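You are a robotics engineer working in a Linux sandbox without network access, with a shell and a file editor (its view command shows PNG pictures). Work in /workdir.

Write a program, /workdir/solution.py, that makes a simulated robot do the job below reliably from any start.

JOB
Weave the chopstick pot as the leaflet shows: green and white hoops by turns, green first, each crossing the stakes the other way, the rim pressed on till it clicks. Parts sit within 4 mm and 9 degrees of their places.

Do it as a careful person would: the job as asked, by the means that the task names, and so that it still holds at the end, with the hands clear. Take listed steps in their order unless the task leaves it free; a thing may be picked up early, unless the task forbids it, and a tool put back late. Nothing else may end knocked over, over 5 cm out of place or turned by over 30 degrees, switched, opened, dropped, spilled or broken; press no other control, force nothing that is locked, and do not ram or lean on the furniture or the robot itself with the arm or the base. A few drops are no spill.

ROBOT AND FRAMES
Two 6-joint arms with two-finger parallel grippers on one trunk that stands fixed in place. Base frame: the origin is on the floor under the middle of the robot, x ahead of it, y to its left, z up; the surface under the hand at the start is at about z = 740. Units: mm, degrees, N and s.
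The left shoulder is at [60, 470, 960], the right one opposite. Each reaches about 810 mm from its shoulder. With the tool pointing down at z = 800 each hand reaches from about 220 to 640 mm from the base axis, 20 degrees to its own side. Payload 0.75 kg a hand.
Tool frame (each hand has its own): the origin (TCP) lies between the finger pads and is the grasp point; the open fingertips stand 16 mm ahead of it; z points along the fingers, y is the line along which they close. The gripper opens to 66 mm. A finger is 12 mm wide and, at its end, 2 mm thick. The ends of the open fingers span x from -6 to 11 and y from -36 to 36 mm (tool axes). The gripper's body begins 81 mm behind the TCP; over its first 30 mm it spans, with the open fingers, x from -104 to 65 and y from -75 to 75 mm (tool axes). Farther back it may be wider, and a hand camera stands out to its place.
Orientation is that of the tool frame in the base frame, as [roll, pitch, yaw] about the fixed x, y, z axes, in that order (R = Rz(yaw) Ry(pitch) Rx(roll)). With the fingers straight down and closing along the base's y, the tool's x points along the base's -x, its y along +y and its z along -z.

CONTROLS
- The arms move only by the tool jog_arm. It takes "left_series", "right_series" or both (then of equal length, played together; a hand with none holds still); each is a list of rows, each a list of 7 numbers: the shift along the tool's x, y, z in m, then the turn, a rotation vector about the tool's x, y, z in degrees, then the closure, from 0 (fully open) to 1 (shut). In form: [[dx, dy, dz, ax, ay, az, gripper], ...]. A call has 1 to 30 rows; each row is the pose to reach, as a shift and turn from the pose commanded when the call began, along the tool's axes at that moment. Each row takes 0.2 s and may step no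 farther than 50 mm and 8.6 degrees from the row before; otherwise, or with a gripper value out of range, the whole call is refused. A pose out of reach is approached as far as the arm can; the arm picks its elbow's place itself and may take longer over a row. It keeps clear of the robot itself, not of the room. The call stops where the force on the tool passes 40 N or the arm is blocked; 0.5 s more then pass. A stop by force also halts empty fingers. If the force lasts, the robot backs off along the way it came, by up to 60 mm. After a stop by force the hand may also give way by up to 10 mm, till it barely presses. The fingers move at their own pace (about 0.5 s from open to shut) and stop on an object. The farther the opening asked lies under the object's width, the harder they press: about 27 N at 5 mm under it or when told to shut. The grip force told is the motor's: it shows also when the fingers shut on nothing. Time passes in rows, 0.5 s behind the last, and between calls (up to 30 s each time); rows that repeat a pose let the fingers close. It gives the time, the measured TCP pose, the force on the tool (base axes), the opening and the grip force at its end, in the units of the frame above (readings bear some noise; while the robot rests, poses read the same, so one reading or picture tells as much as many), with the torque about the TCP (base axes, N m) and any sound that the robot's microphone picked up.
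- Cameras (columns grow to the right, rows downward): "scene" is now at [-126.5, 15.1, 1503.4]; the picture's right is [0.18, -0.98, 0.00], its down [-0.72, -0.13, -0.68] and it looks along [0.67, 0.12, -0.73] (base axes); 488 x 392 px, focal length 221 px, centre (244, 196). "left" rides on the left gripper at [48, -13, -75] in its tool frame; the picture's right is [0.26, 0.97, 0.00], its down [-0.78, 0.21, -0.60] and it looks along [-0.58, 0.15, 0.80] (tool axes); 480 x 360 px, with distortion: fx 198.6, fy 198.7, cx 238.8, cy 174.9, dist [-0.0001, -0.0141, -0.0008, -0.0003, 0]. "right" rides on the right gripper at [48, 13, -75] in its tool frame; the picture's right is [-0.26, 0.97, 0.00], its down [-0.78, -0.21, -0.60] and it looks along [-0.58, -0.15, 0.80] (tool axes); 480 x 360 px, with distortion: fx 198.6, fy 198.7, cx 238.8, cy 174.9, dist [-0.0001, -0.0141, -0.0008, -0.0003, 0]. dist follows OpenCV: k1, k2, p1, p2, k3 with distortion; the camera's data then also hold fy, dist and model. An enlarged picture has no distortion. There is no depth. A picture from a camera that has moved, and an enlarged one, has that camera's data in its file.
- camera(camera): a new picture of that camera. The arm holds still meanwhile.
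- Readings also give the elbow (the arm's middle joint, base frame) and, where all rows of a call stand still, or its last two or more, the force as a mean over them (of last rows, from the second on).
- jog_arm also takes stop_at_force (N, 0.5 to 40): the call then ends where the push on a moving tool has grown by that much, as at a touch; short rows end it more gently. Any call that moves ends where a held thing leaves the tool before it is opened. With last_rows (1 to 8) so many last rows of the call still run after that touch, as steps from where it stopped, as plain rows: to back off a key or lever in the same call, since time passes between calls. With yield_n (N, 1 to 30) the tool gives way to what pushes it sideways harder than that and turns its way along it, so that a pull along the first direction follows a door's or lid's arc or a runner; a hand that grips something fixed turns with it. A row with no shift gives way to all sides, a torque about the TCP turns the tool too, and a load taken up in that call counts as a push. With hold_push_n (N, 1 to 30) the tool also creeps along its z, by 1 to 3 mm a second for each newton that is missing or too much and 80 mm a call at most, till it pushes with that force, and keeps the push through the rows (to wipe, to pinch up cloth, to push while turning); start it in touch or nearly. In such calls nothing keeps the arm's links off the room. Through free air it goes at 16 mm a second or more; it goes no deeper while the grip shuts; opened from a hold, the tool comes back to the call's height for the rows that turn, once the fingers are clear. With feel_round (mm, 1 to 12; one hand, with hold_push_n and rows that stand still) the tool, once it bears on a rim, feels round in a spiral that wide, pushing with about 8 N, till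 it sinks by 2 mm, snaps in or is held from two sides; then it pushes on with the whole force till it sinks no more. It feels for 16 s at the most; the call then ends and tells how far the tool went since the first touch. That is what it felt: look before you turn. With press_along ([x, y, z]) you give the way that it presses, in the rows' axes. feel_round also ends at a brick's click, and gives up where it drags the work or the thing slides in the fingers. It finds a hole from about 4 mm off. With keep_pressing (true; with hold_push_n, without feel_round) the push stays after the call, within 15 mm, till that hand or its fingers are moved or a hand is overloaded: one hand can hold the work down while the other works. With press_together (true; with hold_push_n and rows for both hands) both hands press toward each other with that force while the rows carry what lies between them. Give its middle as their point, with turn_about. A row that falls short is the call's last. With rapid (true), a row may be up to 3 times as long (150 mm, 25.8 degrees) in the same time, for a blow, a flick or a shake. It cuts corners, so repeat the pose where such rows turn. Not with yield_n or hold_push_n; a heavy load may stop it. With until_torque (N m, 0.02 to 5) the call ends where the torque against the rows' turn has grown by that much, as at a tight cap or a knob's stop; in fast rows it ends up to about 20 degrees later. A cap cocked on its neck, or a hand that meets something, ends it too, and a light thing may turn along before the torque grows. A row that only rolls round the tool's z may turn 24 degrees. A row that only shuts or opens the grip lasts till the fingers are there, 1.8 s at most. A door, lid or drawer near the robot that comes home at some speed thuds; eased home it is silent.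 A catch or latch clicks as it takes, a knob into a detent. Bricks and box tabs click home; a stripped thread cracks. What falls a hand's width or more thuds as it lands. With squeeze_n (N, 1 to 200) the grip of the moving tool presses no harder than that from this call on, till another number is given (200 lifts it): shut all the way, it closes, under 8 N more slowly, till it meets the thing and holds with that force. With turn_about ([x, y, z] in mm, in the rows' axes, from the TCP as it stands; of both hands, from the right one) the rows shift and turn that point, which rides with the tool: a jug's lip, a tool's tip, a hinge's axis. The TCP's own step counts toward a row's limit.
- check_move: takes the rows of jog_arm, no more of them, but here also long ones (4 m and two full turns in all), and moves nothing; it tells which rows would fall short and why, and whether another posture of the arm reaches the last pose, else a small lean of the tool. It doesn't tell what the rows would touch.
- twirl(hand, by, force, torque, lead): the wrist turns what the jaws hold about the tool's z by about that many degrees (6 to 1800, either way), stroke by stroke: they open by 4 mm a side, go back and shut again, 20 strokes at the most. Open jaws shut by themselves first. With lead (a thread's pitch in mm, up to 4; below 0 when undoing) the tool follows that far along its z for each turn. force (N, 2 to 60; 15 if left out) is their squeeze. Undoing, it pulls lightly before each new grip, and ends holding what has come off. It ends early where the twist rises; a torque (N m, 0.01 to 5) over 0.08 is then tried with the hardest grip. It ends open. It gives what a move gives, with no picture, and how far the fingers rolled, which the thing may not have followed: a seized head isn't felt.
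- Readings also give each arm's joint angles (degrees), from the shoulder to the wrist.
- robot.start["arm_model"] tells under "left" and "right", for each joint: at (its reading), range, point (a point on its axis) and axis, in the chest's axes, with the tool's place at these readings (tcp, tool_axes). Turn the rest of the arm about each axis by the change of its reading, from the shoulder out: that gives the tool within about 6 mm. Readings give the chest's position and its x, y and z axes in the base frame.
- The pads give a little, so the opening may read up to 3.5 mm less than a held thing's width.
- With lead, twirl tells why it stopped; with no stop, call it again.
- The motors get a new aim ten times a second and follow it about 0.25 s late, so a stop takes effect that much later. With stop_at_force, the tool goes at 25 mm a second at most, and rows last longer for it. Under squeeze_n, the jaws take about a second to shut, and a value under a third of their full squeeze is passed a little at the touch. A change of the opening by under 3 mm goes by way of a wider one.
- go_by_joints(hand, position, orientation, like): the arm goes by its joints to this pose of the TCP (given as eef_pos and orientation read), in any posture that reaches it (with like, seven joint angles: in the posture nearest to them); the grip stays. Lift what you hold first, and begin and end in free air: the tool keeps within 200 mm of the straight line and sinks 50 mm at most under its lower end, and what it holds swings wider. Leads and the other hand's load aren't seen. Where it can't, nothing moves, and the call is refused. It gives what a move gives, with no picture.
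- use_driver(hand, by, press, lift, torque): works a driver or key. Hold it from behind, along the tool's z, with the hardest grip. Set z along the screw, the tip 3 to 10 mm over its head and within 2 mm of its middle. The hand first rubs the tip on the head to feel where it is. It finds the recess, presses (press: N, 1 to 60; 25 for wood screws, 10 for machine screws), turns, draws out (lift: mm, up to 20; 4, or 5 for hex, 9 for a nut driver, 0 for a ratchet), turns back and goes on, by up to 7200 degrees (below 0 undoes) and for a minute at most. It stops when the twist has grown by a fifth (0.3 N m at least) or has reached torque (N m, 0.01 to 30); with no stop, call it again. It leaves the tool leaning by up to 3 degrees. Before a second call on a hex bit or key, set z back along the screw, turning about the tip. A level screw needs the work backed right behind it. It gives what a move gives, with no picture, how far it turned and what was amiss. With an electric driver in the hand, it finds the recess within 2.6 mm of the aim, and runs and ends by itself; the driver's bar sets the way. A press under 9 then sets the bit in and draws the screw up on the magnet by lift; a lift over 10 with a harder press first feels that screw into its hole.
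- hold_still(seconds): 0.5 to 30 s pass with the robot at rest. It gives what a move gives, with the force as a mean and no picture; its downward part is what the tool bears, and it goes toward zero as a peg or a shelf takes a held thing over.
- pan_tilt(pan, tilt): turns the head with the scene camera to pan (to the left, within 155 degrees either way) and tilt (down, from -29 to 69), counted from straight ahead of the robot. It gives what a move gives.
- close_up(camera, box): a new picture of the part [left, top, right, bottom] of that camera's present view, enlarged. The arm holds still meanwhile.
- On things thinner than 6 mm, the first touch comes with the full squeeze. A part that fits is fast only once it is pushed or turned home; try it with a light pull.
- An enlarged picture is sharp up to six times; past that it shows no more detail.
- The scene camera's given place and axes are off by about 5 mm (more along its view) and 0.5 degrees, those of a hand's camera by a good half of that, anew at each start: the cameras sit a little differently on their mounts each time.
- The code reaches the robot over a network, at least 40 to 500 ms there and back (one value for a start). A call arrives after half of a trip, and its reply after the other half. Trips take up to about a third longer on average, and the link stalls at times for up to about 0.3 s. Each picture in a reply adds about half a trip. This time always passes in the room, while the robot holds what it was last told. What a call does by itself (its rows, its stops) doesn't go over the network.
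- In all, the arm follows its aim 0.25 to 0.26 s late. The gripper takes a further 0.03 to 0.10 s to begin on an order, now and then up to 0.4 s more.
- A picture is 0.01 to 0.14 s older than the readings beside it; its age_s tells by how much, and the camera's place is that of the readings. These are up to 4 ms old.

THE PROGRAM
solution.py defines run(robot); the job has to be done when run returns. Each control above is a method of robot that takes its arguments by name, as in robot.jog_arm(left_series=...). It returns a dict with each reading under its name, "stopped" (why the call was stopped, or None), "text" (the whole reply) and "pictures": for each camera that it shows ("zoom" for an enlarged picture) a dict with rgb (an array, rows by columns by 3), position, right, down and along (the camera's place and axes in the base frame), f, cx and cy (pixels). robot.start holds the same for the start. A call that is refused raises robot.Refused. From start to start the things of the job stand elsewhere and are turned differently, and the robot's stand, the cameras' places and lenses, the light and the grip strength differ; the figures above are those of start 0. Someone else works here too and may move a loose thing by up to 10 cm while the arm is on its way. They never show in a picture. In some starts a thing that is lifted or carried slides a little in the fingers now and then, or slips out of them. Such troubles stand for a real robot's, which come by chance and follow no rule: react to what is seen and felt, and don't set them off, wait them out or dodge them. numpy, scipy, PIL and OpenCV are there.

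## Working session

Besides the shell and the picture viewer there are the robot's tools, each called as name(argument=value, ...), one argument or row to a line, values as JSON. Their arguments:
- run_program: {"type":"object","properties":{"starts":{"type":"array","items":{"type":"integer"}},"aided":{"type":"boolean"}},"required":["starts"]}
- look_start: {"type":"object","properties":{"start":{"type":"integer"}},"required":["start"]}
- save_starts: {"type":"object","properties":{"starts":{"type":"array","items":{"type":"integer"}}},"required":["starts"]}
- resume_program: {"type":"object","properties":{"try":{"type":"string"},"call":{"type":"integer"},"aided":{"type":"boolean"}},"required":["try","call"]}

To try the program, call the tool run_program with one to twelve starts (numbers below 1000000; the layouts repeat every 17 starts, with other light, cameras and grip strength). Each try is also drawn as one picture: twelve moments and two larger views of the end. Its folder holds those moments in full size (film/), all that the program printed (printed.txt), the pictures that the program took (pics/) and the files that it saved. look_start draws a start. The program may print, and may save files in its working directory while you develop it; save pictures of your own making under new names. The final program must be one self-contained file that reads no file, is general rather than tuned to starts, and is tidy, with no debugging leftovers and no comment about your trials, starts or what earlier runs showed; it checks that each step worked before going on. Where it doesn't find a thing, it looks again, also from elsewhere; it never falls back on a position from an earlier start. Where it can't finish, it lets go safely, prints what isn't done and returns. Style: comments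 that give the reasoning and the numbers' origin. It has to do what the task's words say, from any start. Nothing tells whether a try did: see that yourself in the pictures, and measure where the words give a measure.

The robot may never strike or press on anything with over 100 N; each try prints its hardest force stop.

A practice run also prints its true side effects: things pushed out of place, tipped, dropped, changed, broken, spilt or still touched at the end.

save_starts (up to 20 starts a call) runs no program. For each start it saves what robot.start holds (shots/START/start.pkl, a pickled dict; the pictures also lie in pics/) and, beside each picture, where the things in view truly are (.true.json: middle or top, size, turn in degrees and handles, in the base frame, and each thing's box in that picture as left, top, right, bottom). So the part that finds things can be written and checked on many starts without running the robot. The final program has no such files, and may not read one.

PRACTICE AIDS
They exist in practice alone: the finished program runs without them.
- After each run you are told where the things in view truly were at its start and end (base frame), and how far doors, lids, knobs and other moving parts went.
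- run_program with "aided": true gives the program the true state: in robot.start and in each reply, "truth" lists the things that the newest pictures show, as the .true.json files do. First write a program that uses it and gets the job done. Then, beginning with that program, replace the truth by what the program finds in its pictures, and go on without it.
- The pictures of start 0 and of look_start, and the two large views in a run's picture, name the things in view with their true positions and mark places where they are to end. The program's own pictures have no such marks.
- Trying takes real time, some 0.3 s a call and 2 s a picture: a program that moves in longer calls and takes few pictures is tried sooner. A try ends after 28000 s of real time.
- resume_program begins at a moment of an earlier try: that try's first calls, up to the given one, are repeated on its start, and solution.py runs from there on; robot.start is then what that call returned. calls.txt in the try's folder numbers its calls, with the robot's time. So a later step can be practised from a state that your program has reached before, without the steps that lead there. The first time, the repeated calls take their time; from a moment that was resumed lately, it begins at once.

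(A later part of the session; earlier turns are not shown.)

```bash
cd /workdir && cat src/d_parts.py
```

```text
# ---------------------------------------------------------------- the parts
# Sizes were measured in close pictures of the parts. A pose is that of the middle of the top.

def rays(*radii):
    return np.stack([circle(r, 0, 20)[:, :2] for r in radii], 1)


def grip_at(hold, depth, turn, lean, roll=0):
    """The tool's pose with its fingertips depth below a hold, closing along the hold's y.

    It leans about its closing axis, and rolls so that the fingers point toward the hold's y.
    """
    return hold @ pose([0, 0, -depth], rot([roll, 0, 0]) @ down(turn, lean)) @ pose(-TIP)


class Stake:
    """Thin along x, blunt at its lower end, and pointed over its top 8 mm."""
    name, length = 'stake', 151
    end = np.array([0., 0, -length])
    shape = Shape([box(1.25, 5.5, -length), box(1.25, 5.5, -8), box(.4, 2, 0)], spacing=1)
    # Bamboo is yellower than the foot, the table and the hoops, whatever the shade.
    tone = np.array([-1, 2.2, -1, -1.5])
    # (grip, opening): by its faces, or else by its edges, which lets the hand lean along the rack.
    # Deeper or wider, the fingers would push the stakes next to it.
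    grips = ([(grip_at(spin(90), 20, turn, lean), 10) for turn in (0, 180) for lean in (0, -9, 9, -18, 18)]
             + [(grip_at(np.eye(4), 20, turn, lean), 18) for turn in (0, 180) for lean in (-16, -20, -24)])

    @classmethod
    def part(cls, low, high):
        def marks_of(T, view):
            marks = cls.shape.outline(T, view)
            return marks[(marks[:, 2] >= low) & (marks[:, 2] <= high)]
        return marks_of

    def measure_top(self, view, T):
        model = [(view, self.part(-40, 0), self.tone)]
        starts = [scan(model, [raised(T, dz)], nudges((7, .7), (7, .7)), .6) for dz in (0, -3, 3)]
        return best_of(fit(model, T, (3, 3, 1.5, 1, 1.5, 3), (6, 4, 3, 2, 2)) for T in starts)

    def measure_held(self, arm, others):
        """The pads fix it in all but its swing about the closing axis, so only that is sought far."""
        views = [arm.look(app(arm.tool @ arm.hold, points)).behind(others)
                 for points in ([*box(20, 20, -self.length), [0, 0, -35]], self.end + [0, 0, 8])]
        T = views[0].tool @ arm.hold
        model = [(view, self.part(-self.length, -25), self.tone) for view in views]
        swing = abs(arm.hold[1, :2]) > .7
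        T = scan(model, [T], nudges(None, None, None, *[(8, .25) if free else (1.5, .15) for free in swing]), .4)
        seen = fit(model, T, (*np.where(swing, .7, 1.2), .5, *np.where(swing, 3, .7), 1), (6, 4, 3, 2, 2))
        rec('held', views[0], T=seen.pose, kind='Stake', share=seen.share); rec('end', views[1], T=seen.pose, kind='Stake')  #D
        return seen._replace(pose=inv(views[0].tool) @ seen.pose)

    def pieces(self):
        return [self.shape.corners]


class Thing:
    """Something on the table.

    top: the height of its top. period: the turn after which it looks the same. tone and rise:
    how, and by how much, it stands out from the red-brown table. For spokes, slack and
    headings, see View.search.
    """
    slack, headings, turns, least_share, least_shown = 3, (0,), (0,), .6, .3

    def __init__(self):
        # Its pose, and the errors with which each arm last saw it.
        self.pose, self.errors = None, {}

    @property
    def hue(self):
        return self.tone

    def model(self, view, T=None):
        """What to fit; given a rough pose, without what is hidden there."""
        return [(view, self.shape.outline, self.tone)]

    def measure(self, view, T):
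        """Its sighting, from a pose that is right to within 7 mm across and 8 % in range."""
        starts = [pose((T[:3, 3] - view.place) * far) @ T @ spin(turn)
                  for far in (0, -.04, .04, -.08, .08) for turn in (0, -4, 4)]
        T = scan(self.model(view), starts, nudges((7, 1.4), (7, 1.4)), 1)
        # The search for edges begins 2.5 mm to each side.
        first = max(6, round(2.5 * view.f / norm(T[:3, 3] - view.place)))
        return fit(self.model(view, T), T, (10, 10, 10, 4, 4, 5), (first, first, 6, 5, 4, 3, 2, 2, 1.5))

    def guesses(self, view, near, half):
        return [scan(self.model(view), [T @ spin(turn) for turn in self.turns], nudges((6, 2), (6, 2)), 1.5)
                for _, T in view.search(self, near[:3, 3], half)[:5]]

    def find(self, view, near, half):
        """Sightings of such things within half of a place, the nearest first."""
        found = [self.measure(view, T) for T in self.guesses(view, near, half)]
        found = [seen for seen in found if self.sure(seen) and seen.shown > self.least_shown]
        return sorted(found, key=lambda seen: apart(seen.pose, near))

    def sure(self, seen):
        """True outlines are found to two thirds or more, those of look-alikes to a half at most."""
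        return seen.share > self.least_share and abs(seen.pose[2, 3] - self.top) < 25 and tilt(seen.pose) < 12

    def level(self, T):
        """The nearest pose in which it lies on the table."""
        return level(T[:2, 3], self.top, heading(T[:3, 0]))

    def solid(self):
        """Points on it for the hand to keep clear of."""
        return app(self.pose, circle(self.radius, 0, 24))

    def room(self, points):
        """Distance from its edge, as seen from above."""
        return norm(points - self.pose[:2, 3]) - self.radius

    def around(self, margin):
        return app(self.pose, circle(self.radius + margin, 0, 12))


class Ring(Thing):
    """A hoop or the rim. It is gripped by the upper half of its wall; a hold's y points inward."""
    rolls = (0,)

    def grips(self, holds, lean):
        """(risk, tool on the ring, ring in the tool once the jaws have shut). A rolled hand may squeeze it out."""
        return [(abs(lean) / 2 + roll ** 2 / 10, grip_at(hold, 7 - roll / 26, turn, lean, roll), inv(grip_at(hold, 7, turn, lean)))
                for hold in holds for turn in (0, 180) for roll in self.rolls if np.hypot(lean, roll) < 42]

    @property
    def opening(self):
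        return self.wall + 15

    def pieces(self):
        corners = self.shape.corners.reshape(self.shape.rings, -1, 3)
        return [corners[:, [i - 1, i]].reshape(-1, 3) for i in range(corners.shape[1])]

    def measure_held(self, arm, others):
        view = arm.look(app(arm.tool @ arm.hold, np.vstack([circle(52, z, 12) for z in (5, -20)])))
        # It may have swung about the fingertips, mostly about the closing axis.
        tips = view.tool @ pose(TIP)
        starts = [bump(tips, [0, 0, 0, *turns]) @ pose(-TIP) @ arm.hold
                  for turns in itertools.product((0, -4, 4), (0, -5, 5, -10, 10, -15, 15), (0, -4, 4))]
        T = scan(self.model(view), starts, nudges((3, 1), (3, 1), (4, 2)), .7)
        # A thin wall's two edges are easily taken for one another, so nearby tilts are tried too.
        seen = best_of(fit(self.model(view), bump(tips, [0, 0, 0, x, y, 0]) @ inv(tips) @ T, (4, 4, 4, 6, 6, 6),
                           (8, 6, 4, 3, 2, 2, 1.5)) for x, y in ((0, 0), (4, 0), (-4, 0), (0, 4), (0, -4)))
        rec('held', view, T=seen.pose, kind=type(self).__name__, share=seen.share)  #D
        return seen._replace(pose=inv(view.tool) @ seen.pose)


class Hoop(Ring):
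    """Its x points at a flat that runs outside a stake."""
    radius, period, wall, height, pitch, hover = 43, 90, 1.4, 14.3, 15, 7
    top = TABLE + height
    shape = Shape([hoop_ring(.69, -height), hoop_ring(.69, 0), hoop_ring(-.69, 0), hoop_ring(-.69, -height)], True)
    spokes, slack, turns = rays(39, 57, 21), 6, range(0, 90, 5)
    # The slants lie between stakes; the flats don't, and serve only to move it on the table.
    holds = [spin(90 * k) @ level((35.6, 13.8 * s), 0, 90 + 48 * s) for k in range(4) for s in (-1, 1)]
    other_holds = [spin(90 * k) @ level((41.5, 0), 0, 90) for k in range(4)]
    # A rolled hand reaches farther; the pads then tip the thin wall up square to them.
    rolls = (0, 10, 18, 26, 34)


class Green(Hoop):
    name, tone, rise = 'green hoop', np.array([-1, .6, 0, 0]), .5


class White(Hoop):
    name, tone, rise = 'white hoop', np.array([-.6, 0, 1, -.5]), .55
    # The tone is blind to shadows; from afar, plain blue shows its thin wall better.
    hue = np.array([0, 0, 1., 0])


class Rim(Ring):
    """It has a funnelled groove underneath, which takes the stakes at any turn."""
    name, tone, rise = 'rim', np.array([0, 1., -1, 0]), 1
    # It is poised higher than a hoop, as it hides the tips.
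    radius, period, wall, height, hover = 44.25, 1, 12.5, 14, 16
    top = TABLE + height
    shape = Shape([circle(r, z) for r, z in ((44.25, -14), (44.25, -2), (42.25, 0),
                                              (33.75, 0), (31.75, -2), (31.75, -14))], True, 9)
    spokes = rays(38, 58, 19)
    holds, other_holds = [spin(a) @ level((38, 0), 0, 90) for a in range(0, 360, 20)], []


class Holder(Thing):
    """A block with eight slots for stakes, some of them filled."""

    def __init__(self, filled=()):
        super().__init__()
        self.filled = set(filled)

    def seat(self, k):
        """The pose of a stake in slot k."""
        return self.slots[k] @ pose([0, 0, Stake.length - self.depth])

    def outline(self, T, view):
        return np.vstack([self.edge] + [moved(self.slots[k], self.mouth) for k in range(8) if k not in self.filled])

    def cover(self):
        """Solids that stand on it and hide a part of it."""
        return [np.vstack([app(self.slots[k], box(1.25, 5.5, 0)), app(self.seat(k), box(1.25 + self.sway, 5.5, 0))])
                for k in self.filled]

    def model(self, view, T=None):
        return [(view if T is None else view.behind(app(T, c) for c in self.cover()), self.outline, self.tone)]

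    def solid(self):
        columns = [app(self.seat(k), box(1.25 + self.sway, 5.5, z))
                   for k in self.filled for z in np.linspace(self.depth - Stake.length, 0, 12)]
        return app(self.pose, np.vstack([self.edge[:, :3]] + columns))


class Rack(Holder):
    """Its slots are wide, so the tops of its stakes sway by 3 mm along the row."""
    name, tone, rise = 'rack', np.array([0, 1, -.5, 0]), .17
    # The leaflet's edge is as bright and straight, but not as yellow.
    hue = np.array([0, 1, -.85, 0])
    top, period, depth, sway = TABLE + 30, 180, 24, 3.5
    slots = [pose([28 * k - 98, 0, 0]) for k in range(8)]
    # As many marks on an end as on a side: only the ends tell where it is along its length.
    corners = box(115, 22.1, 0)
    edge = np.vstack([line(a, b, 50) for a, b in zip(np.roll(corners, 1, 0), corners)])
    mouth = loop(box(1.85, 6.4, 0)[::-1], 3)
    spokes = np.array([[[x, 12 * s], [x, 38 * s]] for x in range(-105, 106, 30) for s in (-1, 1)]
                      + [[[108 * s, y], [132 * s, y]] for s in (-1, 1) for y in (-12, -4, 4, 12)])
    # With neither end in view, it could be taken to stand one or two slots off.
    slack, headings, least_share, least_shown = 4, range(0, 180, 5), .78, .65

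    def room(self, points):
        return off_line(points, *app(self.pose, [[-100, 0, 0], [100, 0, 0]])[:, :2]) - 25

    def around(self, margin):
        return app(self.pose, box(115 + margin, 22 + margin, 0))


class Pot(Holder):
    """The foot, and what has been built on it."""
    name, tone, rise = 'foot', np.array([.5, .5, 0, 0]), .45
    top, radius, period, depth, sway = TABLE + 26, 50, 45, 22, .5
    tips = Stake.length - depth
    slots = [spin(45 * k) @ pose([38, 0, 0]) for k in range(8)]
    # The bevel round its top, and each slot's mouth and throat.
    edge = np.vstack([loop(circle(50, -2, 96), 9), loop(circle(48, 0, 96), 9)])
    mouth = np.vstack([loop(box(2.37, 6.75, 0)[::-1], 2), loop(box(1.37, 5.75, -1.2)[::-1], 2)])
    spokes, turns = np.vstack([rays(44, 66), rays(20, 66)]), range(0, 45, 3)

    least_shown = .15

    def __init__(self):
        super().__init__()
        self.rings = []

    @property
    def least_share(self):
        """Single stakes lean by half a millimetre, and their shadows blur the foot's edge."""
        return .45 if self.filled else .6

    def place(self, n):
        """Where hoop n ends; each is turned by one stake against the one below."""
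        return level((0, 0), Hoop.pitch * (n + 1), 45 * n)

    def cover(self):
        hoops = [app(self.place(n), Hoop.shape.corners) for n in range(len(self.rings))]
        return super().cover() + ([np.vstack(hoops)] if hoops else [])

    def stakes(self, T, view):
        """Their outlines above the hoops; along the shafts every third mark will do."""
        parts = [Stake.part(Hoop.pitch * len(self.rings) + 3 - self.tips, 0)(T @ self.seat(k), view) for k in self.filled]
        return np.vstack([moved(self.seat(k), marks[(marks[:, 2] > -9) | (np.arange(len(marks)) % 3 == 0)])
                          for k, marks in zip(self.filled, parts)])

    def top_hoop(self, T, view):
        place = self.place(len(self.rings) - 1)
        return moved(place, Hoop.shape.outline(T @ place, view))

    def model(self, view, T=None):
        """Once all stakes stand, it is they that matter. A hoop has play on them, so only the last one counts."""
        return (super().model(view, T) + [(view, self.stakes, Stake.tone)] * (len(self.filled) == 8)
                + [(view, self.top_hoop, White.tone)] * (len(self.rings) == 8))

    def guesses(self, view, near, half):
        """Stakes and hoops hide the foot from the quick search, so then every place is tried."""
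        if not self.filled:
            return super().guesses(view, near, half)
        model = [(view, self.stakes, Stake.tone), (view, self.outline, self.tone)]
        if self.rings:
            model[1] = view, self.top_hoop, self.rings[-1].tone
        T = scan(model, near @ nudges((half + 13, 27), (half + 13, 27)), nudges((12, 3), (12, 3)), 2)
        return [scan(model, [T @ spin(turn) for turn in range(-18, 19, 3)], nudges((6, 2), (6, 2)), 1.5)]

    def around(self, margin):
        heights = (0, self.tips) if len(self.filled) == 8 else (0,)
        return app(self.pose, np.vstack([circle(self.radius + margin - z / 12, z, 12) for z in heights]))
```

```bash
cd /workdir && sed -n 1,380p src/e_job.py
```

```text
# ---------------------------------------------------------------- the job

# The leaflet's order, after the stakes.
WEAVE = [Green, White] * 4 + [Rim]
# Middles of the pictures that cover the table within the arms' reach, each 230 mm to all sides.
SPOTS = {'left': [(480, 150), (280, 230), (430, 500), (260, 560), (600, 480), (600, 180), (430, 0),
                  (200, 200), (330, 60), (430, 340), (200, 400), (430, 620)],
         'right': [(430, -200), (260, -180), (600, -170), (430, -400), (260, -20), (260, -350), (600, -350)]}
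# A wall stands to the left of the table, at this y or farther, and 120 mm or more beyond any part.
WALL = 600
# With a stake hanging straight, the left arm works well up to this far from its shoulder.
NEAR_ENOUGH = 525
# Empty jaws read 0; on a stake they read 1 mm or more.
EMPTY = .5


class Lost(Trouble):
    """A thing isn't where it was. If none is named, the whole table has to be looked over again."""

    def __init__(self, message, thing=None):
        super().__init__(message)
        self.thing = thing


def cheapest(options, what):
    """The rest of the option (cost, ...) that costs least."""
    best = min(options, key=lambda option: option[0], default=(np.inf,))
    if best[0] == np.inf:
        raise Lost(f'no way to {what}')
    return best[1:]


class Job:
    """What is known of the table and the pot, and the steps that lead on from there.

    The left arm builds the pot. The right one brings it what lies out of its reach.
    """

    def __init__(self, robot):
        self.arms = self.left, self.right = Arm(robot, 'left'), Arm(robot, 'right')
        self.busy = self.left
        self.pot, self.rack, self.rings = Pot(), Rack(range(8)), []
        self.ready = self.surveyed = self.shaken = self.ferrying = self.done = False
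        # The thing that has gone missing, the hand's pose that this step is after, and those that failed.
        self.sought, self.attempt, self.failed = None, None, []
        # Places that are surely on the table, and the way that the foot is to be dragged.
        self.places = self.corridor = None
        # How far a stake lands from where it was poised; learnt from every miss.
        self.drift = None

    @property
    def things(self):
        return [thing for thing in (self.pot, self.rack, *self.rings) if thing.pose is not None]

    @property
    def progress(self):
        return len(self.pot.filled) + len(self.pot.rings)

    def step(self):
        holding, self.attempt = [arm for arm in self.arms if arm.held], None
        if self.shaken:
            self.busy.recover()
            self.shaken = False
        elif not self.ready:
            self.get_ready()
        elif self.sought:
            self.seek(self.sought)
        elif not self.surveyed:
            self.survey()
        elif holding:
            arm, = holding
            if isinstance(arm.held, Stake):
                self.plant()
            elif not self.ferrying:
                self.weave()
            else:
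                self.lay_down(arm)
        elif not self.pot.filled and self.left.distance(self.pot.pose) > NEAR_ENOUGH:
            self.fetch_foot()
        elif len(self.pot.filled) < 8:
            self.take_stake()
        elif len(self.pot.rings) < len(WEAVE):
            self.take_next_ring()
        else:
            self.press_rim()

    def heed(self, trouble):
        """Sets the next steps on putting a trouble right."""
        self.shaken = True
        if isinstance(trouble, Lost):
            self.sought, self.surveyed = trouble.thing, self.surveyed and trouble.thing is not None
        if self.attempt is not None:
            self.failed.append(self.attempt)

    # ---- looking

    def use(self, arm, thing=None):
        """Clears the table for one arm, which takes up the errors with which it last saw a thing."""
        if self.busy is not arm:
            self.busy.park()
        self.busy = arm
        arm.errors = (thing.errors if thing else {}).get(arm.name, arm.base[0])

    def look(self, arm, points):
        view = arm.look(points)
        return view.behind(app(view.tool @ arm.hold, piece) for piece in arm.held.pieces()) if arm.held else view

    def place(self, arm, thing, view, seen, again=False):
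        """Takes a sighting as a thing's pose, in the one of its like turns that is nearest to the old."""
        if thing.pose is not None:
            turn = heading((inv(seen.pose) @ thing.pose)[:3, 0])
            seen = seen._replace(pose=seen.pose @ spin(turn - wrap(turn, thing.period)))
        old = thing.pose  #D
        thing.pose = arm.calibrate(view, seen, thing.top, again)
        thing.errors[arm.name] = arm.errors
        log('    see', arm.name, thing.name, six(thing.pose), 'moved', old is not None and six(inv(old) @ seen.pose), round(seen.share, 2), arm.errors[:6])  #D

    def see(self, arm, thing, again=False):
        """Measures a thing from where the hand is."""
        view = self.look(arm, thing.around(10))
        seen = thing.measure(view, thing.pose)
        rec('see', view, T=seen.pose, T0=thing.pose, thing=copy.deepcopy(thing), share=seen.share)  #D
        if not thing.sure(seen):
            view = self.look(arm, thing.around(55))
            seen = next(iter(thing.find(view, thing.pose, 40)), None)
            rec('refind', view, T=seen and seen.pose, T0=thing.pose, thing=copy.deepcopy(thing))  #D
            if seen is None:
                raise Lost(f'the {thing.name} is not where it was', thing)
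        self.place(arm, thing, view, seen, again)
        return view

    def see_held(self, arm):
        """Measures how the thing sits in the fingers. Returns whether it was seen there."""
        seen = arm.held.measure_held(arm, [app(self.pot.pose, solid) for solid in self.pot.cover()])
        log('    held', arm.held.name, six(inv(arm.hold) @ seen.pose), round(seen.share, 2), arm.opening)  #D
        if seen.share > .55:
            arm.hold = seen.pose
        return seen.share > .55

    def overlook(self, arm, xy):
        spot = level(xy, TABLE + 15)
        self.use(arm)
        arm.travel(arm.vantage(level((xy[0], min(xy[1], WALL - 140)), TABLE + 15), 420))
        view = self.look(arm, app(spot, circle(230, 0, 12)))
        rec('over', view, spot=spot, arm=arm.name)  #D
        return view, spot

    def get_ready(self):
        for arm in self.arms:
            arm.rise()
        self.study(self.right, White())
        self.study(self.left, self.pot)
        self.ready, self.sought = True, None

    def study(self, arm, thing):
        """Finds the arm's errors by seeing one thing with the hand turned three ways."""
        mounted = False
        for xy in SPOTS[arm.name]:
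            view, spot = self.overlook(arm, xy)
            if not mounted:
                mounted = arm.find_mount()
                view.pose = arm.camera(view.q, arm.errors)
            rims = Rim().find(view, spot, 230)
            found = [seen for seen in thing.find(view, spot, 230) if all(apart(seen.pose, rim.pose) > 50 for rim in rims)]
            if found and mounted:
                break
        else:
            raise Trouble(f'found no {thing.name}')
        thing.pose = thing.level(min(found, key=lambda seen: abs(arm.distance(seen.pose) - 430)).pose)
        for count, (turn, distance) in enumerate(((0, 300), (80, 260), (-80, 260), (0, 240))):
            # Aslant, because seen along its axis a ring looks the same whichever way it is tilted.
            arm.travel(arm.vantage(thing.pose, distance, turn, lean=-15))
            self.see(arm, thing, again=count > 0)
        arm.keep_errors()
        log('studied', arm.name, arm.errors, np.sqrt(np.diag(arm.doubt)))  #D

    def missing(self, found):
        """The kinds of which fewer have been found than the pot still needs."""
        have = [type(thing) for thing in found + self.pot.rings + [arm.held for arm in self.arms]]
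        return [kind for kind in (Pot, Rack, Rim, Green, White) if have.count(kind) < max(1, WEAVE.count(kind))]

    def seek(self, thing):
        """Looks round a thing's old place from three sides; someone may have moved it by 100 mm."""
        arm = self.left if isinstance(thing, Holder) else min(self.arms, key=lambda arm: arm.distance(thing.pose))
        self.use(arm)
        if not arm.held:
            arm.set_jaws(66)
        for turn, distance in ((0, 360), (50, 420), (-50, 420)):
            arm.travel(arm.vantage(level((thing.pose[0, 3], min(thing.pose[1, 3], WALL - 170)), thing.top), distance, turn))
            view = self.look(arm, thing.around(125))
            found = [seen for seen in thing.find(view, thing.pose, 125)
                     if all(other.room(seen.pose[:2, 3]) > 10 for other in self.things if other is not thing)]
            rec('seek', view, T=found[0].pose if found else None, T0=thing.pose, thing=copy.deepcopy(thing))  #D
            if found:
                self.place(arm, thing, view, found[0])
                thing.pose, self.sought = thing.level(thing.pose), None
                return
        if isinstance(thing, Holder) and thing.filled:
            raise Lost(f'found no {thing.name}', thing)
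        thing.pose = None
        raise Lost(f'the {thing.name} is nowhere near its old place')

    def survey(self):
        """Looks the table over, till everything is found."""
        found = [holder for holder in (self.pot, self.rack) if holder.pose is not None]
        spots = [(arm, xy) for arm in self.arms for xy in SPOTS[arm.name]]
        while spots and self.missing(found):
            # The white hoops and the rim mostly lie to the right, the rest to the left.
            side = self.left if {Pot, Rack, Green} & set(self.missing(found)) else self.right
            arm, xy = spots.pop(next((i for i, (arm, _) in enumerate(spots) if arm is side), 0))
            view, spot = self.overlook(arm, xy)
            for kind in self.missing(found):
                if arm is self.right and issubclass(kind, Holder):
                    continue
                for seen in {Pot: self.pot, Rack: self.rack}.get(kind, kind()).find(view, spot, 230):
                    # The rim comes first, as its edges can pass for a white hoop's.
                    if kind in self.missing(found) and all(other.room(seen.pose[:2, 3]) > 10 for other in found):
                        thing = {Pot: self.pot, Rack: self.rack}.get(kind, kind())
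                        self.place(arm, thing, view, seen)
                        thing.pose = thing.level(thing.pose)
                        found.append(thing)
        self.rings = [thing for thing in found if isinstance(thing, Ring)]
        if self.missing(found):
            raise Lost(f'found no {self.missing(found)[0].name}')
        if self.places is None:
            self.chart()
        self.surveyed = True

    def chart(self):
        """Whatever lies between the parts is table."""
        hull = cv2.convexHull(np.float32([thing.pose[:2, 3] for thing in self.things]))
        grid = itertools.product(range(150, 800, 15), range(-500, 800, 15))
        self.places = np.array([xy for xy in grid if cv2.pointPolygonTest(hull, xy, False) > 0], float)

    # ---- planning

    def solids(self, but=None):
        return np.vstack([thing.solid() for thing in self.things if thing is not but])

    def strain(self, arm, T, opening, solids, least=8, lift=35):
        """How awkward a pose is: leaning, turned, stretched, near to things or tried in vain. Infinite if it can't be had."""
        if not (arm.reaches(T) and arm.reaches(raised(T, lift))):
            return np.inf
        room, q = clearance(T, opening, solids), arm.joints(T)
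        if room < least or app(T, BODY)[:, 1].max() > max(WALL, self.places[:, 1].max() + 120):
            return np.inf
        # Within 30 mm and 14 degrees (a quarter in the axes) counts as the same pose.
        tried = sum(apart(T, X) < 30 and abs(T - X)[:3, :3].max() < .25 for X in self.failed)
        return 180 - tilt(T) + abs(q[5]) / 15 + max(0, 45 - q[2]) / 3 + max(0, 3 * least - room) * 16 / least + 40 * tried

    def best_grip(self, arm, ring, T, holds, leans):
        """(cost, tool on the ring, ring in the tool) for a ring at pose T; the camera's side shows it best."""
        solids = self.solids(but=ring)
        return min(((self.strain(arm, T @ G, ring.opening, solids) + risk + 4 * (hold[1, 3] * arm.side > 0), G, hold)
                    for lean in leans for risk, G, hold in ring.grips(holds, lean)), key=lambda option: option[0])

    def weaving_grip(self, ring, T):
        """Leaning by over 15 degrees, the camera would lose sight of the foot."""
        return self.best_grip(self.left, ring, T, ring.holds, (0, -8, 8, -15, 15))

    def best_place(self, arm, ring, hold):
        """(cost, pose) of a free place for a ring so held, where the left arm gets at it well."""
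        others, solids = [thing for thing in self.things if thing is not ring], self.solids(but=ring)
        room = np.min([thing.room(self.places) for thing in others], 0) - ring.radius
        # The hand needs 135 mm from the middle of the pot to come down beside its stakes.
        off_pot = off_line(self.places, *(self.corridor or [self.pot.pose[:2, 3]] * 2))
        far, own = (norm(self.places - some.shoulder[:2]) for some in (self.left, arm))
        costs = np.maximum(0, abs(far - 430) - 110) / 2 + np.maximum(0, 30 - room) + np.maximum(0, 170 - off_pot) / 4 + own / 100
        costs[(room < 12) | (off_pot < 135) | (np.maximum(far, own) > 680) | (norm(self.places - ring.pose[:2, 3]) < 40)] = np.inf
        for i in np.argsort(costs)[:np.isfinite(costs).sum()]:
            T = level(self.places[i], ring.top)
            T = T @ spin(arm.bearing(T) - heading(hold[0, :2]))
            cost, T = min(((self.strain(arm, T @ spin(turn) @ inv(hold), ring.opening, solids), T @ spin(turn))
                           for turn in range(-120, 121, 20)), key=lambda option: option[0])
            if cost < np.inf:
                # If the left arm can't weave it from there, it must at least be able to bring it nearer.
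                onward = self.weaving_grip(ring, T)[0]
                if onward == np.inf and arm is self.right:
                    onward = 60 + self.best_grip(self.left, ring, T, ring.holds + ring.other_holds, (-20, -30))[0]
                if onward < np.inf:
                    return costs[i] + cost + onward, T
        return np.inf, None

    def ferries(self, ring):
        """Ways to take a ring up and lay it down elsewhere; the more the hand leans, the farther it gets."""
        for arm, lean in itertools.product(self.arms, (0, -12, -22, -30)):
            cost, G, hold = self.best_grip(arm, ring, ring.pose, ring.holds + ring.other_holds, [lean])
            if cost < np.inf:
                yield cost + self.best_place(arm, ring, hold)[0], ring, arm, G, hold, True

    # ---- the foot

    def plan_drag(self):
        """The goal for the foot, the hand's pose on it and the rings that are in the way.

        If the hand has no room to lean all the way there, the goal is only a first stage.
        """
        arm, start, solids = self.left, self.pot.pose[:2, 3], self.rack.solid()
        far = norm(self.places - arm.shoulder[:2])
        options = []
        for goal, distance in zip(self.places, far):
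            path = np.linspace(start, goal, 8)
            room = self.rack.room(path) - Pot.radius
            if 415 < distance < max(505, arm.distance(self.pot.pose) - 50) and room.min() > min(12, room[0] - 1) and room[-1] > 25:
                rooms = [ring.room(path) - Pot.radius for ring in self.rings]
                blockers = [ring for ring, room in zip(self.rings, rooms) if room.min() < min(10, room[0] - 1) or room[-1] < 30]
                tight = sum(max(0, 50 - room[-1]) for room in rooms if room[-1] >= 30)
                short = (distance > 505) * (400 + 3 * (distance - 505))
                options.append((150 * len(blockers) + norm(goal - start) + 2 * tight + short, goal, blockers))
        for _, goal, blockers in sorted(options, key=lambda option: option[0]):
            # Pressing ahead of the middle, so that the foot trails and doesn't slew.
            touches = [level(start + ahead * unit(goal - start), Pot.top, arm.bearing(self.pot.pose)) for ahead in (15, 30)]
            hands = [grip_at(touch, 0, turn, lean) for touch in touches
                     for turn in range(-60, 61, 20) for lean in range(0, -41, -5)]
            hands = [T for T in hands if arm.reaches(T)]
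            costs = [max(self.strain(arm, pose([*(goal - start) * t, 0]) @ T, 30, solids) for t in (0, .3, .6, 1)) for T in hands]
            if min(costs, default=np.inf) < np.inf:
                return goal, hands[np.argmin(costs)], blockers
        raise Lost('no way to bring the foot within reach')

    def fetch_foot(self):
        """The foot is too wide to grip, so the fingertips press on its top and draw it nearer."""
        arm, pot = self.left, self.pot
        goal, T, blockers = self.plan_drag()
        log('drag', pot.pose[:2, 3], goal, 'lean', 180 - tilt(T), [ring.name for ring in blockers])  #D
        self.corridor = pot.pose[:2, 3], goal
        if blockers:
            return self.take_ring(*cheapest(self.ferries(blockers[0]), f'move a {blockers[0].name}'))
        G, self.attempt = inv(pot.pose) @ T, T
        self.use(arm, pot)
        arm.set_jaws(30)
        arm.travel(raised(T, 35))
        self.see(arm, pot)
        T = pot.pose @ G
        arm.move(raised(T, 10), step=12)
        arm.trim(raised(T, 10), near=3)
        arm.move(T, step=4, free=False)
        arm.press(10)
        shift = np.r_[goal - pot.pose[:2, 3], 0]
        start = arm.tool
        log('  touch', six(inv(T) @ start), arm.force)  #D
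        steps = np.linspace(0, 1, int(norm(shift) / 8) + 2)[1:]
        path = [arm.joints(pose(shift * t) @ start) for t in steps]
        arm.follow([q + arm.load(10, q) for q in path], free=False)
        log('  dragged', six(inv(pose(shift) @ T) @ arm.tool), arm.force)  #D
        pot.pose = pose([*(arm.tool - start)[:2, 3], 0]) @ pot.pose
        arm.move(raised(arm.tool, 35), step=12, free=False)
        self.corridor = None
        pot.errors, pot.pose, self.sought = {}, pot.level(pot.pose), pot

    # ---- the stakes

    def best_slot(self, hold, opening):
        """(cost, slot, turn) for a stake so held. Far slots come first, so no stake stands in the way in."""
        arm, pot, solids = self.left, self.pot, self.solids()
        options = []
        for k, turn in itertools.product(set(range(8)) - pot.filled, (0, 180)):
            T = pot.pose @ pot.seat(k) @ spin(turn) @ inv(hold)
            # A stake between the camera and the slot hides it.
            camera, mouth = (T @ self.left.mount)[:2, 3], (pot.pose @ pot.slots[k])[:2, 3]
            hidden = sum(off_line((pot.pose @ pot.slots[j])[:2, 3], mouth, camera) < 9 for j in pot.filled)
            cost = self.strain(arm, T, opening, solids, least=1.5, lift=45) + 15 * hidden
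            options.append((cost - arm.distance(pot.pose @ pot.slots[k]), k, turn))
        return min(options)

    def see_top(self, arm, T):
        view = arm.look(app(T, np.vstack([box(14, 14, 5), box(14, 14, -35)])))
        seen = Stake().measure_top(view, T)
        rec('top', view, T=seen.pose, kind='Stake', share=seen.share); log('    top', six(inv(T) @ seen.pose), round(seen.share, 2))  #D
        return seen

    def best_stake(self):
        """(slot in the rack, grip, opening). The nearest comes first, so no stake stands in the way out."""
        arm, rack, solids = self.left, self.rack, self.solids(but=self.rack)
        if not rack.filled:
            raise Trouble('no stake is left in the rack')
        k = min(rack.filled, key=lambda k: arm.distance(rack.pose @ rack.seat(k)))
        return cheapest([(self.strain(arm, rack.pose @ rack.seat(k) @ G, opening, solids) + opening
                          + self.best_slot(inv(G), opening)[0], k, G, opening)
                         for G, opening in Stake.grips], 'grip a stake')
```

```bash
cd /workdir && sed -n 380,700p src/e_job.py; cat dev/dbg.py dev/rec.py dev/tail.py; cat dev/show.py
```

```text
                         for G, opening in Stake.grips], 'grip a stake')

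    def take_stake(self):
        arm, rack = self.left, self.rack
        k, G, opening = self.best_stake()
        self.attempt = rack.pose @ rack.seat(k) @ G
        log('take stake', k, 'lean', 180 - tilt(G), opening, arm.joints(self.attempt))  #D
        self.use(arm, rack)
        arm.set_jaws(66)
        arm.travel(arm.within(raised(self.attempt, 45)))
        self.see(arm, rack)
        top = rack.pose @ rack.seat(k)
        seen = self.see_top(arm, top)
        # Against another stake it doesn't show, but the open jaws allow for its sway.
        if seen.share > .6:
            top[:3, 3] += np.clip(seen.pose - top, -5, 5)[:3, 3]
        T = top @ G
        arm.set_jaws(opening)
        arm.move(raised(T, 28), step=15)
        arm.trim(raised(T, 28))
        arm.move(T, step=10)
        hold = inv(arm.tool) @ top
        log('  at', six(G @ hold))  #D
        arm.grip(0)
        if arm.opening < EMPTY:
            arm.grip(opening)
            raise Lost('the fingers missed the stake', rack)
        # The pads centre it and square it.
        arm.held, arm.hold, arm.release = Stake(), pose((hold - inv(G))[:3, 3] * [1, 0, 1]) @ inv(G), opening
        rack.filled.remove(k)
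        arm.move(raised(T, 35), step=10, free=False)
        log('  lifted', arm.opening)  #D

    def poise(self, goal, point, near, height=7):
        """Hovers so that a point of the held thing will land within near of where goal() has it.

        The gears have play that the readings don't show, so only a picture after the last move counts.
        Returns where it will land.
        """
        arm = self.left
        for count in range(8):
            arm.trim(goal(), point, near, height)
            self.see(arm, self.pot)
            aside, above = arm.miss(goal(), point)
            log('     poised', aside, above)  #D
            if norm(aside) < (1.2 + .1 * count) * near and abs(above - height) < 3:
                return aside
        raise Trouble(f'the {arm.held.name} cannot be brought over its place')

    def plant(self):
        """Sets the held stake into a slot, which takes it from 1.1 mm off at most.

        The stake bends rather than slides, so after a miss it is lifted and aimed anew.
        """
        arm, pot = self.left, self.pot
        cost, k, turn = self.best_slot(arm.hold, arm.release)
        cheapest([(cost,)], 'reach a slot')
        log('plant', k, turn)  #D
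        if self.drift is None:
            # The arm gives outward as it sinks.
            self.drift = -.8 * way(arm.bearing(pot.pose))[:2]

        def goal(height, aside=(0, 0)):
            """The tool's pose with the stake's end that high over the slot's mouth."""
            return pose([*aside, 0]) @ pot.pose @ pot.slots[k] @ level((0, 0), Stake.length + height, turn) @ inv(arm.hold)

        def end():
            return app(arm.tool @ arm.hold, Stake.end) - (pot.pose @ pot.slots[k])[:3, 3]

        self.attempt = goal(-pot.depth)
        self.use(arm, pot)
        arm.travel(arm.within(raised(goal(0), arm.cruise - goal(0)[2, 3])))
        self.check_grip(arm)
        self.see(arm, pot)
        arm.travel(goal(14))
        self.see_held(arm)
        self.see(arm, pot)
        for _ in range(8):
            point = app(arm.hold, Stake.end)
            aimed = self.poise(lambda: goal(0, -self.drift), point, .7) - self.drift
            # The foot's top stops it at 0; the bevel of the mouth holds it at -2, till it is pushed harder.
            for depth in (8, 12):
                arm.sink(point, end()[2] + depth)
                self.see(arm, pot)
                log('   sunk', end(), 'aimed', aimed, 'drift', self.drift, arm.force)  #D
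                if not -3.5 < end()[2] < -1.3:
                    break
            if end()[2] < -3:
                arm.move(goal(2 - pot.depth), step=5, free=False)
                log('   in', end(), arm.force)  #D
                if end()[2] < -10:
                    break
            if self.see_held(arm):
                # The end lies where the camera's ray through it meets the top of the foot.
                ray = app(arm.tool @ arm.hold, Stake.end) - (arm.tool @ arm.mount)[:3, 3]
                landed = (end() - ray * end()[2] / ray[2])[:2]
                self.drift += .5 * np.clip(landed - aimed - self.drift, -3, 3)
                log('   blocked', end(), 'landed', landed)  #D
            arm.move(goal(12), step=8, free=False)
            self.check_grip(arm)
            self.see_held(arm)
        else:
            raise Trouble('the stake does not find its slot')
        for force in (10, 18):
            arm.press(force)
            log('   pressed', force, end(), arm.force)  #D
        self.let_go(arm)
        pot.filled.add(k)
        self.see(arm, pot)
        if self.see_top(arm, pot.pose @ pot.seat(k)).share < .5:
            log('   NOT SEEN')  #D

    def check_grip(self, arm):
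        if arm.opening < EMPTY:
            arm.held = None
            raise Lost('the stake has slipped from the fingers')

    def let_go(self, arm):
        arm.grip(arm.release)
        arm.held = None
        arm.move(arm.within(raised(arm.tool, 40)), step=12, free=False)

    # ---- the rings

    def take_next_ring(self):
        """Takes the handiest one; if even that is awkward (a cost over 50), it may first be brought nearer."""
        rings = [ring for ring in self.rings if type(ring) is WEAVE[len(self.pot.rings)]]
        options = []
        for ring in rings:
            cost, G, hold = self.weaving_grip(ring, ring.pose)
            options.append((cost, ring, self.left, G, hold, False))
        if min(option[0] for option in options) > 50:
            options += self.ferries(min(rings, key=lambda ring: self.left.distance(ring.pose)))
        self.take_ring(*cheapest(options, f'take a {rings[0].name}'))

    def take_ring(self, ring, arm, G, hold, ferrying):
        self.attempt = ring.pose @ G
        log('take', ring.name, arm.name, ferrying, 'lean', 180 - tilt(G), arm.joints(ring.pose @ G))  #D
        self.use(arm, ring)
        arm.set_jaws(ring.opening)
        arm.travel(arm.within(raised(ring.pose @ G, 70)))
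        self.see(arm, ring)
        arm.move(raised(ring.pose @ G, 18), step=20)
        self.see(arm, ring)
        T = ring.pose @ G
        arm.trim(raised(T, 15))
        # Stretched out, the arm may stop 3 mm short; by the second time it has learnt that.
        for _ in range(3):
            arm.move(T, step=8)
            log('  at', six(inv(arm.tool) @ T))  #D
            if arm.miss(T, TIP)[1] < 1.5:
                break
            arm.move(raised(T, 10), step=8)
        # The pads centre it along their closing axis.
        arm.hold, arm.release = pose((inv(arm.tool) @ T)[:3, 3] * [1, 0, 1]) @ hold, ring.wall + 8
        arm.grip(0)
        arm.held, self.ferrying = ring, ferrying
        self.rings.remove(ring)
        arm.move(arm.within(raised(T, 45)), step=15, free=False)
        if not self.see_held(arm):
            if ring.find(arm.look(ring.around(45)), ring.pose, 30):
                arm.held = None
                self.rings.append(ring)
                raise Trouble(f'the fingers missed the {ring.name}')
            self.check_ring(arm)

    def check_ring(self, arm):
        """A ring that isn't seen may yet hang askew in the fingers, so they open only at the table."""
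        if not self.see_held(arm):
            self.ferrying = True
            raise Trouble(f'the {arm.held.name} is not seen in the fingers')

    def lay_down(self, arm):
        ring = arm.held
        place, = cheapest([self.best_place(arm, ring, arm.hold)], f'lay the {ring.name} down')
        log('lay down', six(place))  #D
        T = place @ inv(arm.hold)
        self.use(arm)
        arm.travel(arm.within(raised(T, 80)))
        view = self.look(arm, app(place, circle(70, -ring.height, 12))); rec('spot', view, T=place)  #D
        arm.move(raised(T, 10), step=20)
        arm.move(T, step=5, free=False)
        log('  down', six(inv(T) @ arm.tool), arm.force)  #D
        ring.pose, ring.errors = level((arm.tool @ arm.hold)[:2, 3], ring.top, heading(place[:3, 0])), {}
        self.rings.append(ring)
        self.let_go(arm)
        self.see(arm, ring)

    def weave(self):
        """Threads the held ring over the tips of the stakes, which take it from 2.4 mm off at most."""
        arm, pot, ring = self.left, self.pot, self.left.held
        n, solids = len(pot.rings), self.solids(but=pot)

        def goal(gap, turn):
            return pot.pose @ level((0, 0), pot.tips + ring.height + gap, turn) @ inv(arm.hold)

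        def gaps():
            """Heights over the tips all round the ring's lower edge."""
            return app(inv(pot.pose) @ arm.tool @ arm.hold, circle(38, -ring.height, 8))[:, 2] - pot.tips

        def offset():  #D
            return six(inv(goal(0, turn) @ arm.hold) @ arm.tool @ arm.hold)  #D

        # Should it fail, the ring is laid down and gripped anew.
        self.ferrying, arm.heard = True, ''
        turn, = cheapest([(self.strain(arm, goal(0, turn), arm.release, solids, lift=25), turn)
                          for turn in range(45 * n, 45 * n + 360, max(ring.period, 30))], 'reach the pot')
        self.attempt = goal(0, turn)
        log('weave', n, ring.name, turn, arm.joints(goal(0, turn)), 'side', arm.hold[:3, 3])  #D
        self.use(arm, pot)
        arm.travel(goal(28, turn))
        self.see(arm, pot)
        for _ in range(4):
            arm.move(goal(ring.hover + 7, turn), step=8, free=False)
            self.check_ring(arm)
            self.see(arm, pot)
            point = app(arm.hold, [0, 0, -ring.height])
            self.poise(lambda: goal(0, turn), point, .8, ring.hover)
            log('   poised', offset())  #D
            for depth in (5, 8):
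                arm.sink(point, gaps().mean() + depth)
                log('   down', offset(), arm.force)  #D
                self.see(arm, pot)
                seen = self.see_held(arm)
                log('   seen', offset(), gaps().min(), gaps().max())  #D
                # A tip in the way stops the hand, or tilts the ring in the fingers.
                if not seen or gaps().max() < -2.5 or np.ptp(gaps()) > 3.5:
                    break
            if seen and gaps().max() < -2.5 and np.ptp(gaps()) < 4.5:
                break
        else:
            arm.move(goal(14, turn), step=8, free=False)
            raise Trouble(f'the {ring.name} does not go over the stakes')
        if isinstance(ring, Hoop):
            arm.sink(point, max(3, gaps().mean() + 12))
        log('   deep', offset(), arm.force)  #D
        self.let_go(arm)
        pot.rings.append(ring)
        rec('after', arm.look(pot.around(10)), thing=copy.deepcopy(pot))  #D
        arm.set_jaws(66)  #D
        arm.travel(arm.vantage(pot.pose @ pose([0, 0, 70]), 240, lean=-20))  #D
        rec('woven', arm.look(pot.around(20)), thing=copy.deepcopy(pot))  #D

    def press_rim(self):
        arm, pot, rim = self.left, self.pot, self.pot.rings[-1]
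        self.use(arm, pot)
        arm.set_jaws(66)
        for force, side in itertools.product((8, 14, 22, 30), (1, -1)):
            top = level(app(pot.pose, [0, 0, pot.tips])[:2], pot.pose[2, 3] + pot.tips + 8, arm.bearing(pot.pose))
            T = grip_at(top @ pose([15 * side, 0, 0]), 0, 0, 0)
            arm.move(raised(T, 25))
            view = self.look(arm, app(top, circle(55, 0)))
            seen = rim.measure(view, top)
            rec('rim', view, T=seen.pose, kind='Rim', share=seen.share); log('  rim', six(inv(top) @ seen.pose), seen.share)  #D
            if seen.share > .5:
                T[:3, 3] += (seen.pose - top)[:3, 3]
            arm.trim(raised(T, 10))
            arm.move(raised(T, -3), step=4, free=False)
            log('  touch', six(inv(T) @ arm.tool), arm.force, arm.heard[-20:])  #D
            arm.press(force)
            log('  press', force, side, six(inv(T) @ arm.tool), arm.force, arm.heard[-20:])  #D
            arm.move(raised(T, 12), step=6, free=False)
            if side < 0 and 'click' in arm.heard:
                break
        for turn in (0, 60):  #D
            arm.travel(arm.vantage(pot.pose @ pose([0, 0, 70]), 260, turn, lean=-35))  #D
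            rec('woven', arm.look(pot.around(20)), thing=copy.deepcopy(pot))  #D
        self.done = True

    # ---- the end

    def put_down(self, arm):
        """Frees the hand at the table, on the place with the most room that the arm reaches."""
        room = np.min([thing.room(self.places) for thing in self.things], 0)
        height = Stake.length if isinstance(arm.held, Stake) else arm.held.height
        for xy in self.places[np.argsort(-room)]:
            T = level(xy, TABLE + height)
            T = T @ spin(arm.bearing(T) - heading(arm.hold[0, :2])) @ inv(arm.hold)
            if arm.reaches(T):
                arm.travel(raised(T, 15))
                arm.move(T, step=5, free=False)
                return self.let_go(arm)

    def finish(self):
        self.busy.recover()
        for arm in self.arms:
            if arm.held:
                self.use(arm)
                self.put_down(arm)
        self.busy.park()


def run(robot):
    job, troubles = Job(robot), 0  #F
    job, troubles = make(robot), 0  #D
    while not job.done and troubles < 6:
        progress = job.progress
        try:
            checkpoint(job)  #D
            job.step()
        except (Trouble, robot.Refused) as trouble:
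            log('TROUBLE', trouble)  #D
            print(f'Trying again: {trouble}.')
            job.heed(trouble)
            troubles += 1
        if job.progress > progress:
            troubles = 0
    try:
        job.finish()
    except (Trouble, robot.Refused) as trouble:
        print(f'The hands are not clear: {trouble}.')
    if job.done:
        print('The pot is woven, and its rim has clicked.')
    else:
        hoops = min(len(job.pot.rings), 8)
        print(f'Not done: {8 - len(job.pot.filled)} stakes and {8 - hoops} hoops are missing, and the rim is not pressed on.')
import time, json, pickle
np.set_printoptions(precision=2, suppress=True, linewidth=200)
def draw(v,marks,k=2,col=(0,255,255),im=None):
    if im is None: im=cv2.resize(v.rgb,None,fx=k,fy=k,interpolation=cv2.INTER_CUBIC)
    if len(marks)==0: return im
    uv=v.pixel(marks[:,:3])
    for u,ok in zip(uv,v.shows(uv)):
        if np.isfinite(u).all() and abs(u).max()<5000: cv2.circle(im,tuple(int(a) for a in ((u+.5)*k-.5)*16),14,col if ok else (255,0,255),-1,cv2.LINE_AA,4)
    return im
def save(im,f='/tmp/m.png'): cv2.imwrite(f,np.ascontiguousarray(im[...,::-1]))
def tile(ims,cols):
    ims=list(ims); h=max(i.shape[0] for i in ims); w=max(i.shape[1] for i in ims)
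    ims=[np.pad(i,((0,h-i.shape[0]),(0,w-i.shape[1]),(0,0))) for i in ims]; ims+=[ims[0]*0]*(-len(ims)%cols)
    return np.vstack([np.hstack(ims[i:i+cols]) for i in range(0,len(ims),cols)])
import os, traceback
REC=[]; TRUTH=[None]; CALLS=[0]; NOW=[0.]; STOP_AFTER=None; RESUME=None
_LOG=open('log.txt','w')
def log(*a):
    print('%4d %5.0f'%(CALLS[0],NOW[0]),*[round(float(x),2) if isinstance(x,(float,np.floating)) else x for x in a],file=_LOG,flush=True)
_RECF=open('rec.pk','wb')
def rec(tag,v=None,**k):
    d=dict(tag=tag,call=CALLS[0],**k)
    if v is not None and TRUTH[0] is not None: d['truth']=TRUTH[0]
    if 'thing' in d: d['kind']=type(d['thing']).__name__; t=d.pop('thing'); d['state']=dict(pose=t.pose,filled=getattr(t,'filled',None),rings=[type(r).__name__ for r in getattr(t,'rings',[])])
    if v is not None: d.update(png=cv2.imencode('.png',v.rgb)[1],f=v.f,centre=v.centre,pose=v.pose,q=v.q,tool=v.tool,hidden=cv2.imencode('.png',v.hidden)[1])
    pickle.dump(d,_RECF); _RECF.flush()
def note(arm):
    r=arm.reply; extra={k:v for k,v in r.items() if 'sound' in k or 'hear' in k}
    lines=[l for l in r['text'].split('\n') if not l.startswith(('left_','right_','time_s','chest','head pan','left joints','right joints'))]
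    if r['stopped'] or lines or extra: log('  !!',arm.name,r['stopped'],lines,extra)
class Counted:
    def __init__(s,robot): s._r=robot; s.start=robot.start; s.Refused=robot.Refused
    def __getattr__(s,n):
        f=getattr(s._r,n)
        def g(**k):
            r=f(**k); CALLS[0]+=1; TRUTH[0]=r.get('truth',TRUTH[0]); NOW[0]=r.get('time_s',NOW[0]); return r
        return g
def _pack(x,seen):
    if type(x).__name__=='Counted': return ('robot',)
    if type(x).__name__ in ('Job','Arm','Pot','Rack','Green','White','Rim','Stake'):
        if id(x) in seen: return ('ref',id(x))
        seen.add(id(x)); return ('obj',id(x),type(x).__name__,{k:_pack(v,seen) for k,v in x.__dict__.items() if k!='reply'})
    if type(x) in (list,tuple): return ('seq',type(x).__name__,[_pack(v,seen) for v in x])
    return ('val',x)
def _unpack(p,robot,objs):
    if p[0]=='robot': return robot
    if p[0]=='ref': return objs[p[1]]
    if p[0]=='obj':
        o=objs[p[1]]=object.__new__(globals()[p[2]])
        for k,v in p[3].items(): setattr(o,k,_unpack(v,robot,objs))
        return o
    if p[0]=='seq': return {'list':list,'tuple':tuple}[p[1]](_unpack(v,robot,objs) for v in p[2])
    return p[1]
class Enough(Exception): pass
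def checkpoint(job):
    os.makedirs('cp',exist_ok=True); pickle.dump(_pack(job,set()),open('cp/%d.pkl'%CALLS[0],'wb')); log('--- step')
    if TRUTH[0] is not None: pickle.dump(dict(tag='truth',call=CALLS[0],truth=TRUTH[0]),_RECF); _RECF.flush()
    if STOP_AFTER and STOP_AFTER(job): raise Enough
def make(robot):
    robot=Counted(robot)
    if robot.start['time_s']<1: return Job(robot)
    def when(r): return float([l for l in open('/workdir/runs/%s/calls.txt'%r[0]) if l.split()[0]==str(r[1])][0].split()[1])
    r=min(RESUME,key=lambda r:abs(when(r)-robot.start['time_s']))
    CALLS[0]=r[1]; job=_unpack(pickle.load(open('/workdir/runs/%s/cp/%d.pkl'%r,'rb')),robot,{})
    for arm in job.arms: arm.reply=robot.start; arm.__dict__.setdefault('heard',''); arm.__dict__.setdefault('skew',np.zeros(6)); arm.__dict__.setdefault('settled',False)
    fresh=Job.__new__(Job); Arm_=globals()['Arm']; globals()['Arm']=lambda *a:None; fresh.__init__(None); globals()['Arm']=Arm_
    for k,v in fresh.__dict__.items(): job.__dict__.setdefault(k,v)
    log('resumed',r)
    return job
_run=run
def run(robot):
    try: _run(robot)
    except Enough: pass
    except Exception: log(traceback.format_exc()); print(traceback.format_exc()[-600:])
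    print('calls',CALLS[0],'time',NOW[0])
import sys,glob
def log(*a): pass
def rec(*a,**k): pass
def note(*a): pass
for f in ('a_geom','b_view','c_arm','d_parts','e_job'): exec(open(f'/workdir/src/{f}.py').read())
exec(open('/workdir/dev/dbg.py').read())
def load(run):
    out=[]; f=open((glob.glob(f'/workdir/runs/{run}/rec.pk')+glob.glob(f'/workdir/runs/{run}*/rec.pk'))[0],'rb')
    try:
        while 1: out.append(pickle.load(f))
    except (EOFError,pickle.UnpicklingError): return out
def mk(d):
    R=d['pose'][:3,:3]; rgb=d['rgb'] if 'rgb' in d else cv2.imdecode(d['png'],-1)
    v=View(dict(rgb=rgb,f=d['f'],cx=d['centre'][0]+.5,cy=d['centre'][1]+.5,position=d['pose'][:3,3],right=R[:,0],down=R[:,1],along=R[:,2]))
    v.hidden=cv2.imdecode(d['hidden'],-1) if 'png' in d else np.unpackbits(d['hidden'])[:v.hidden.size].reshape(v.hidden.shape).copy(); v.q=d.get('q'); v.tool=d.get('tool'); return v
def thing_of(d):
    K=globals()[d['kind']]; t=K()
    if 'state' in d:
        t.pose=d['state']['pose']
        if d['state']['filled'] is not None: t.filled=d['state']['filled']
        if K is Pot: t.rings=[globals()[r]() for r in d['state']['rings']]
    return t
def label(im,t): cv2.putText(im,str(t),(4,16),0,.5,(255,255,0),1,cv2.LINE_AA); return im
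def pic(d,k=1,marks=True):
    v=mk(d); im=cv2.resize(v.rgb,None,fx=k,fy=k,interpolation=cv2.INTER_CUBIC); T=d.get('T')
    if marks and T is not None:
        if 'm' in d: draw(v,moved(T,d['m']),k,im=im)
        elif d.get('kind')=='Stake': draw(v,moved(T,Stake.shape.outline(T,v)[::2]),k,im=im)
        elif 'kind' in d:
            for vv,mo,_ in thing_of(d).model(v,T): draw(vv,moved(T,mo(T,vv)),k,im=im)
    return label(im,'%s %s %s %.2f'%(d['call'],d['tag'],d.get('kind',''),d.get('share',0)))
if __name__=='__main__' and len(sys.argv)>2:
    R=load(sys.argv[1]); sel=eval('lambda d,c,t,k:'+sys.argv[2]); a=sys.argv[3:]+[None]*3
    ds=[d for d in R if sel(d,d['call'],d['tag'],d.get('kind'))]; print(len(ds))
    save(tile([pic(d,float(a[1] or 1),a[2]!='0') for d in ds[:16]],int(a[0] or 4)))
```

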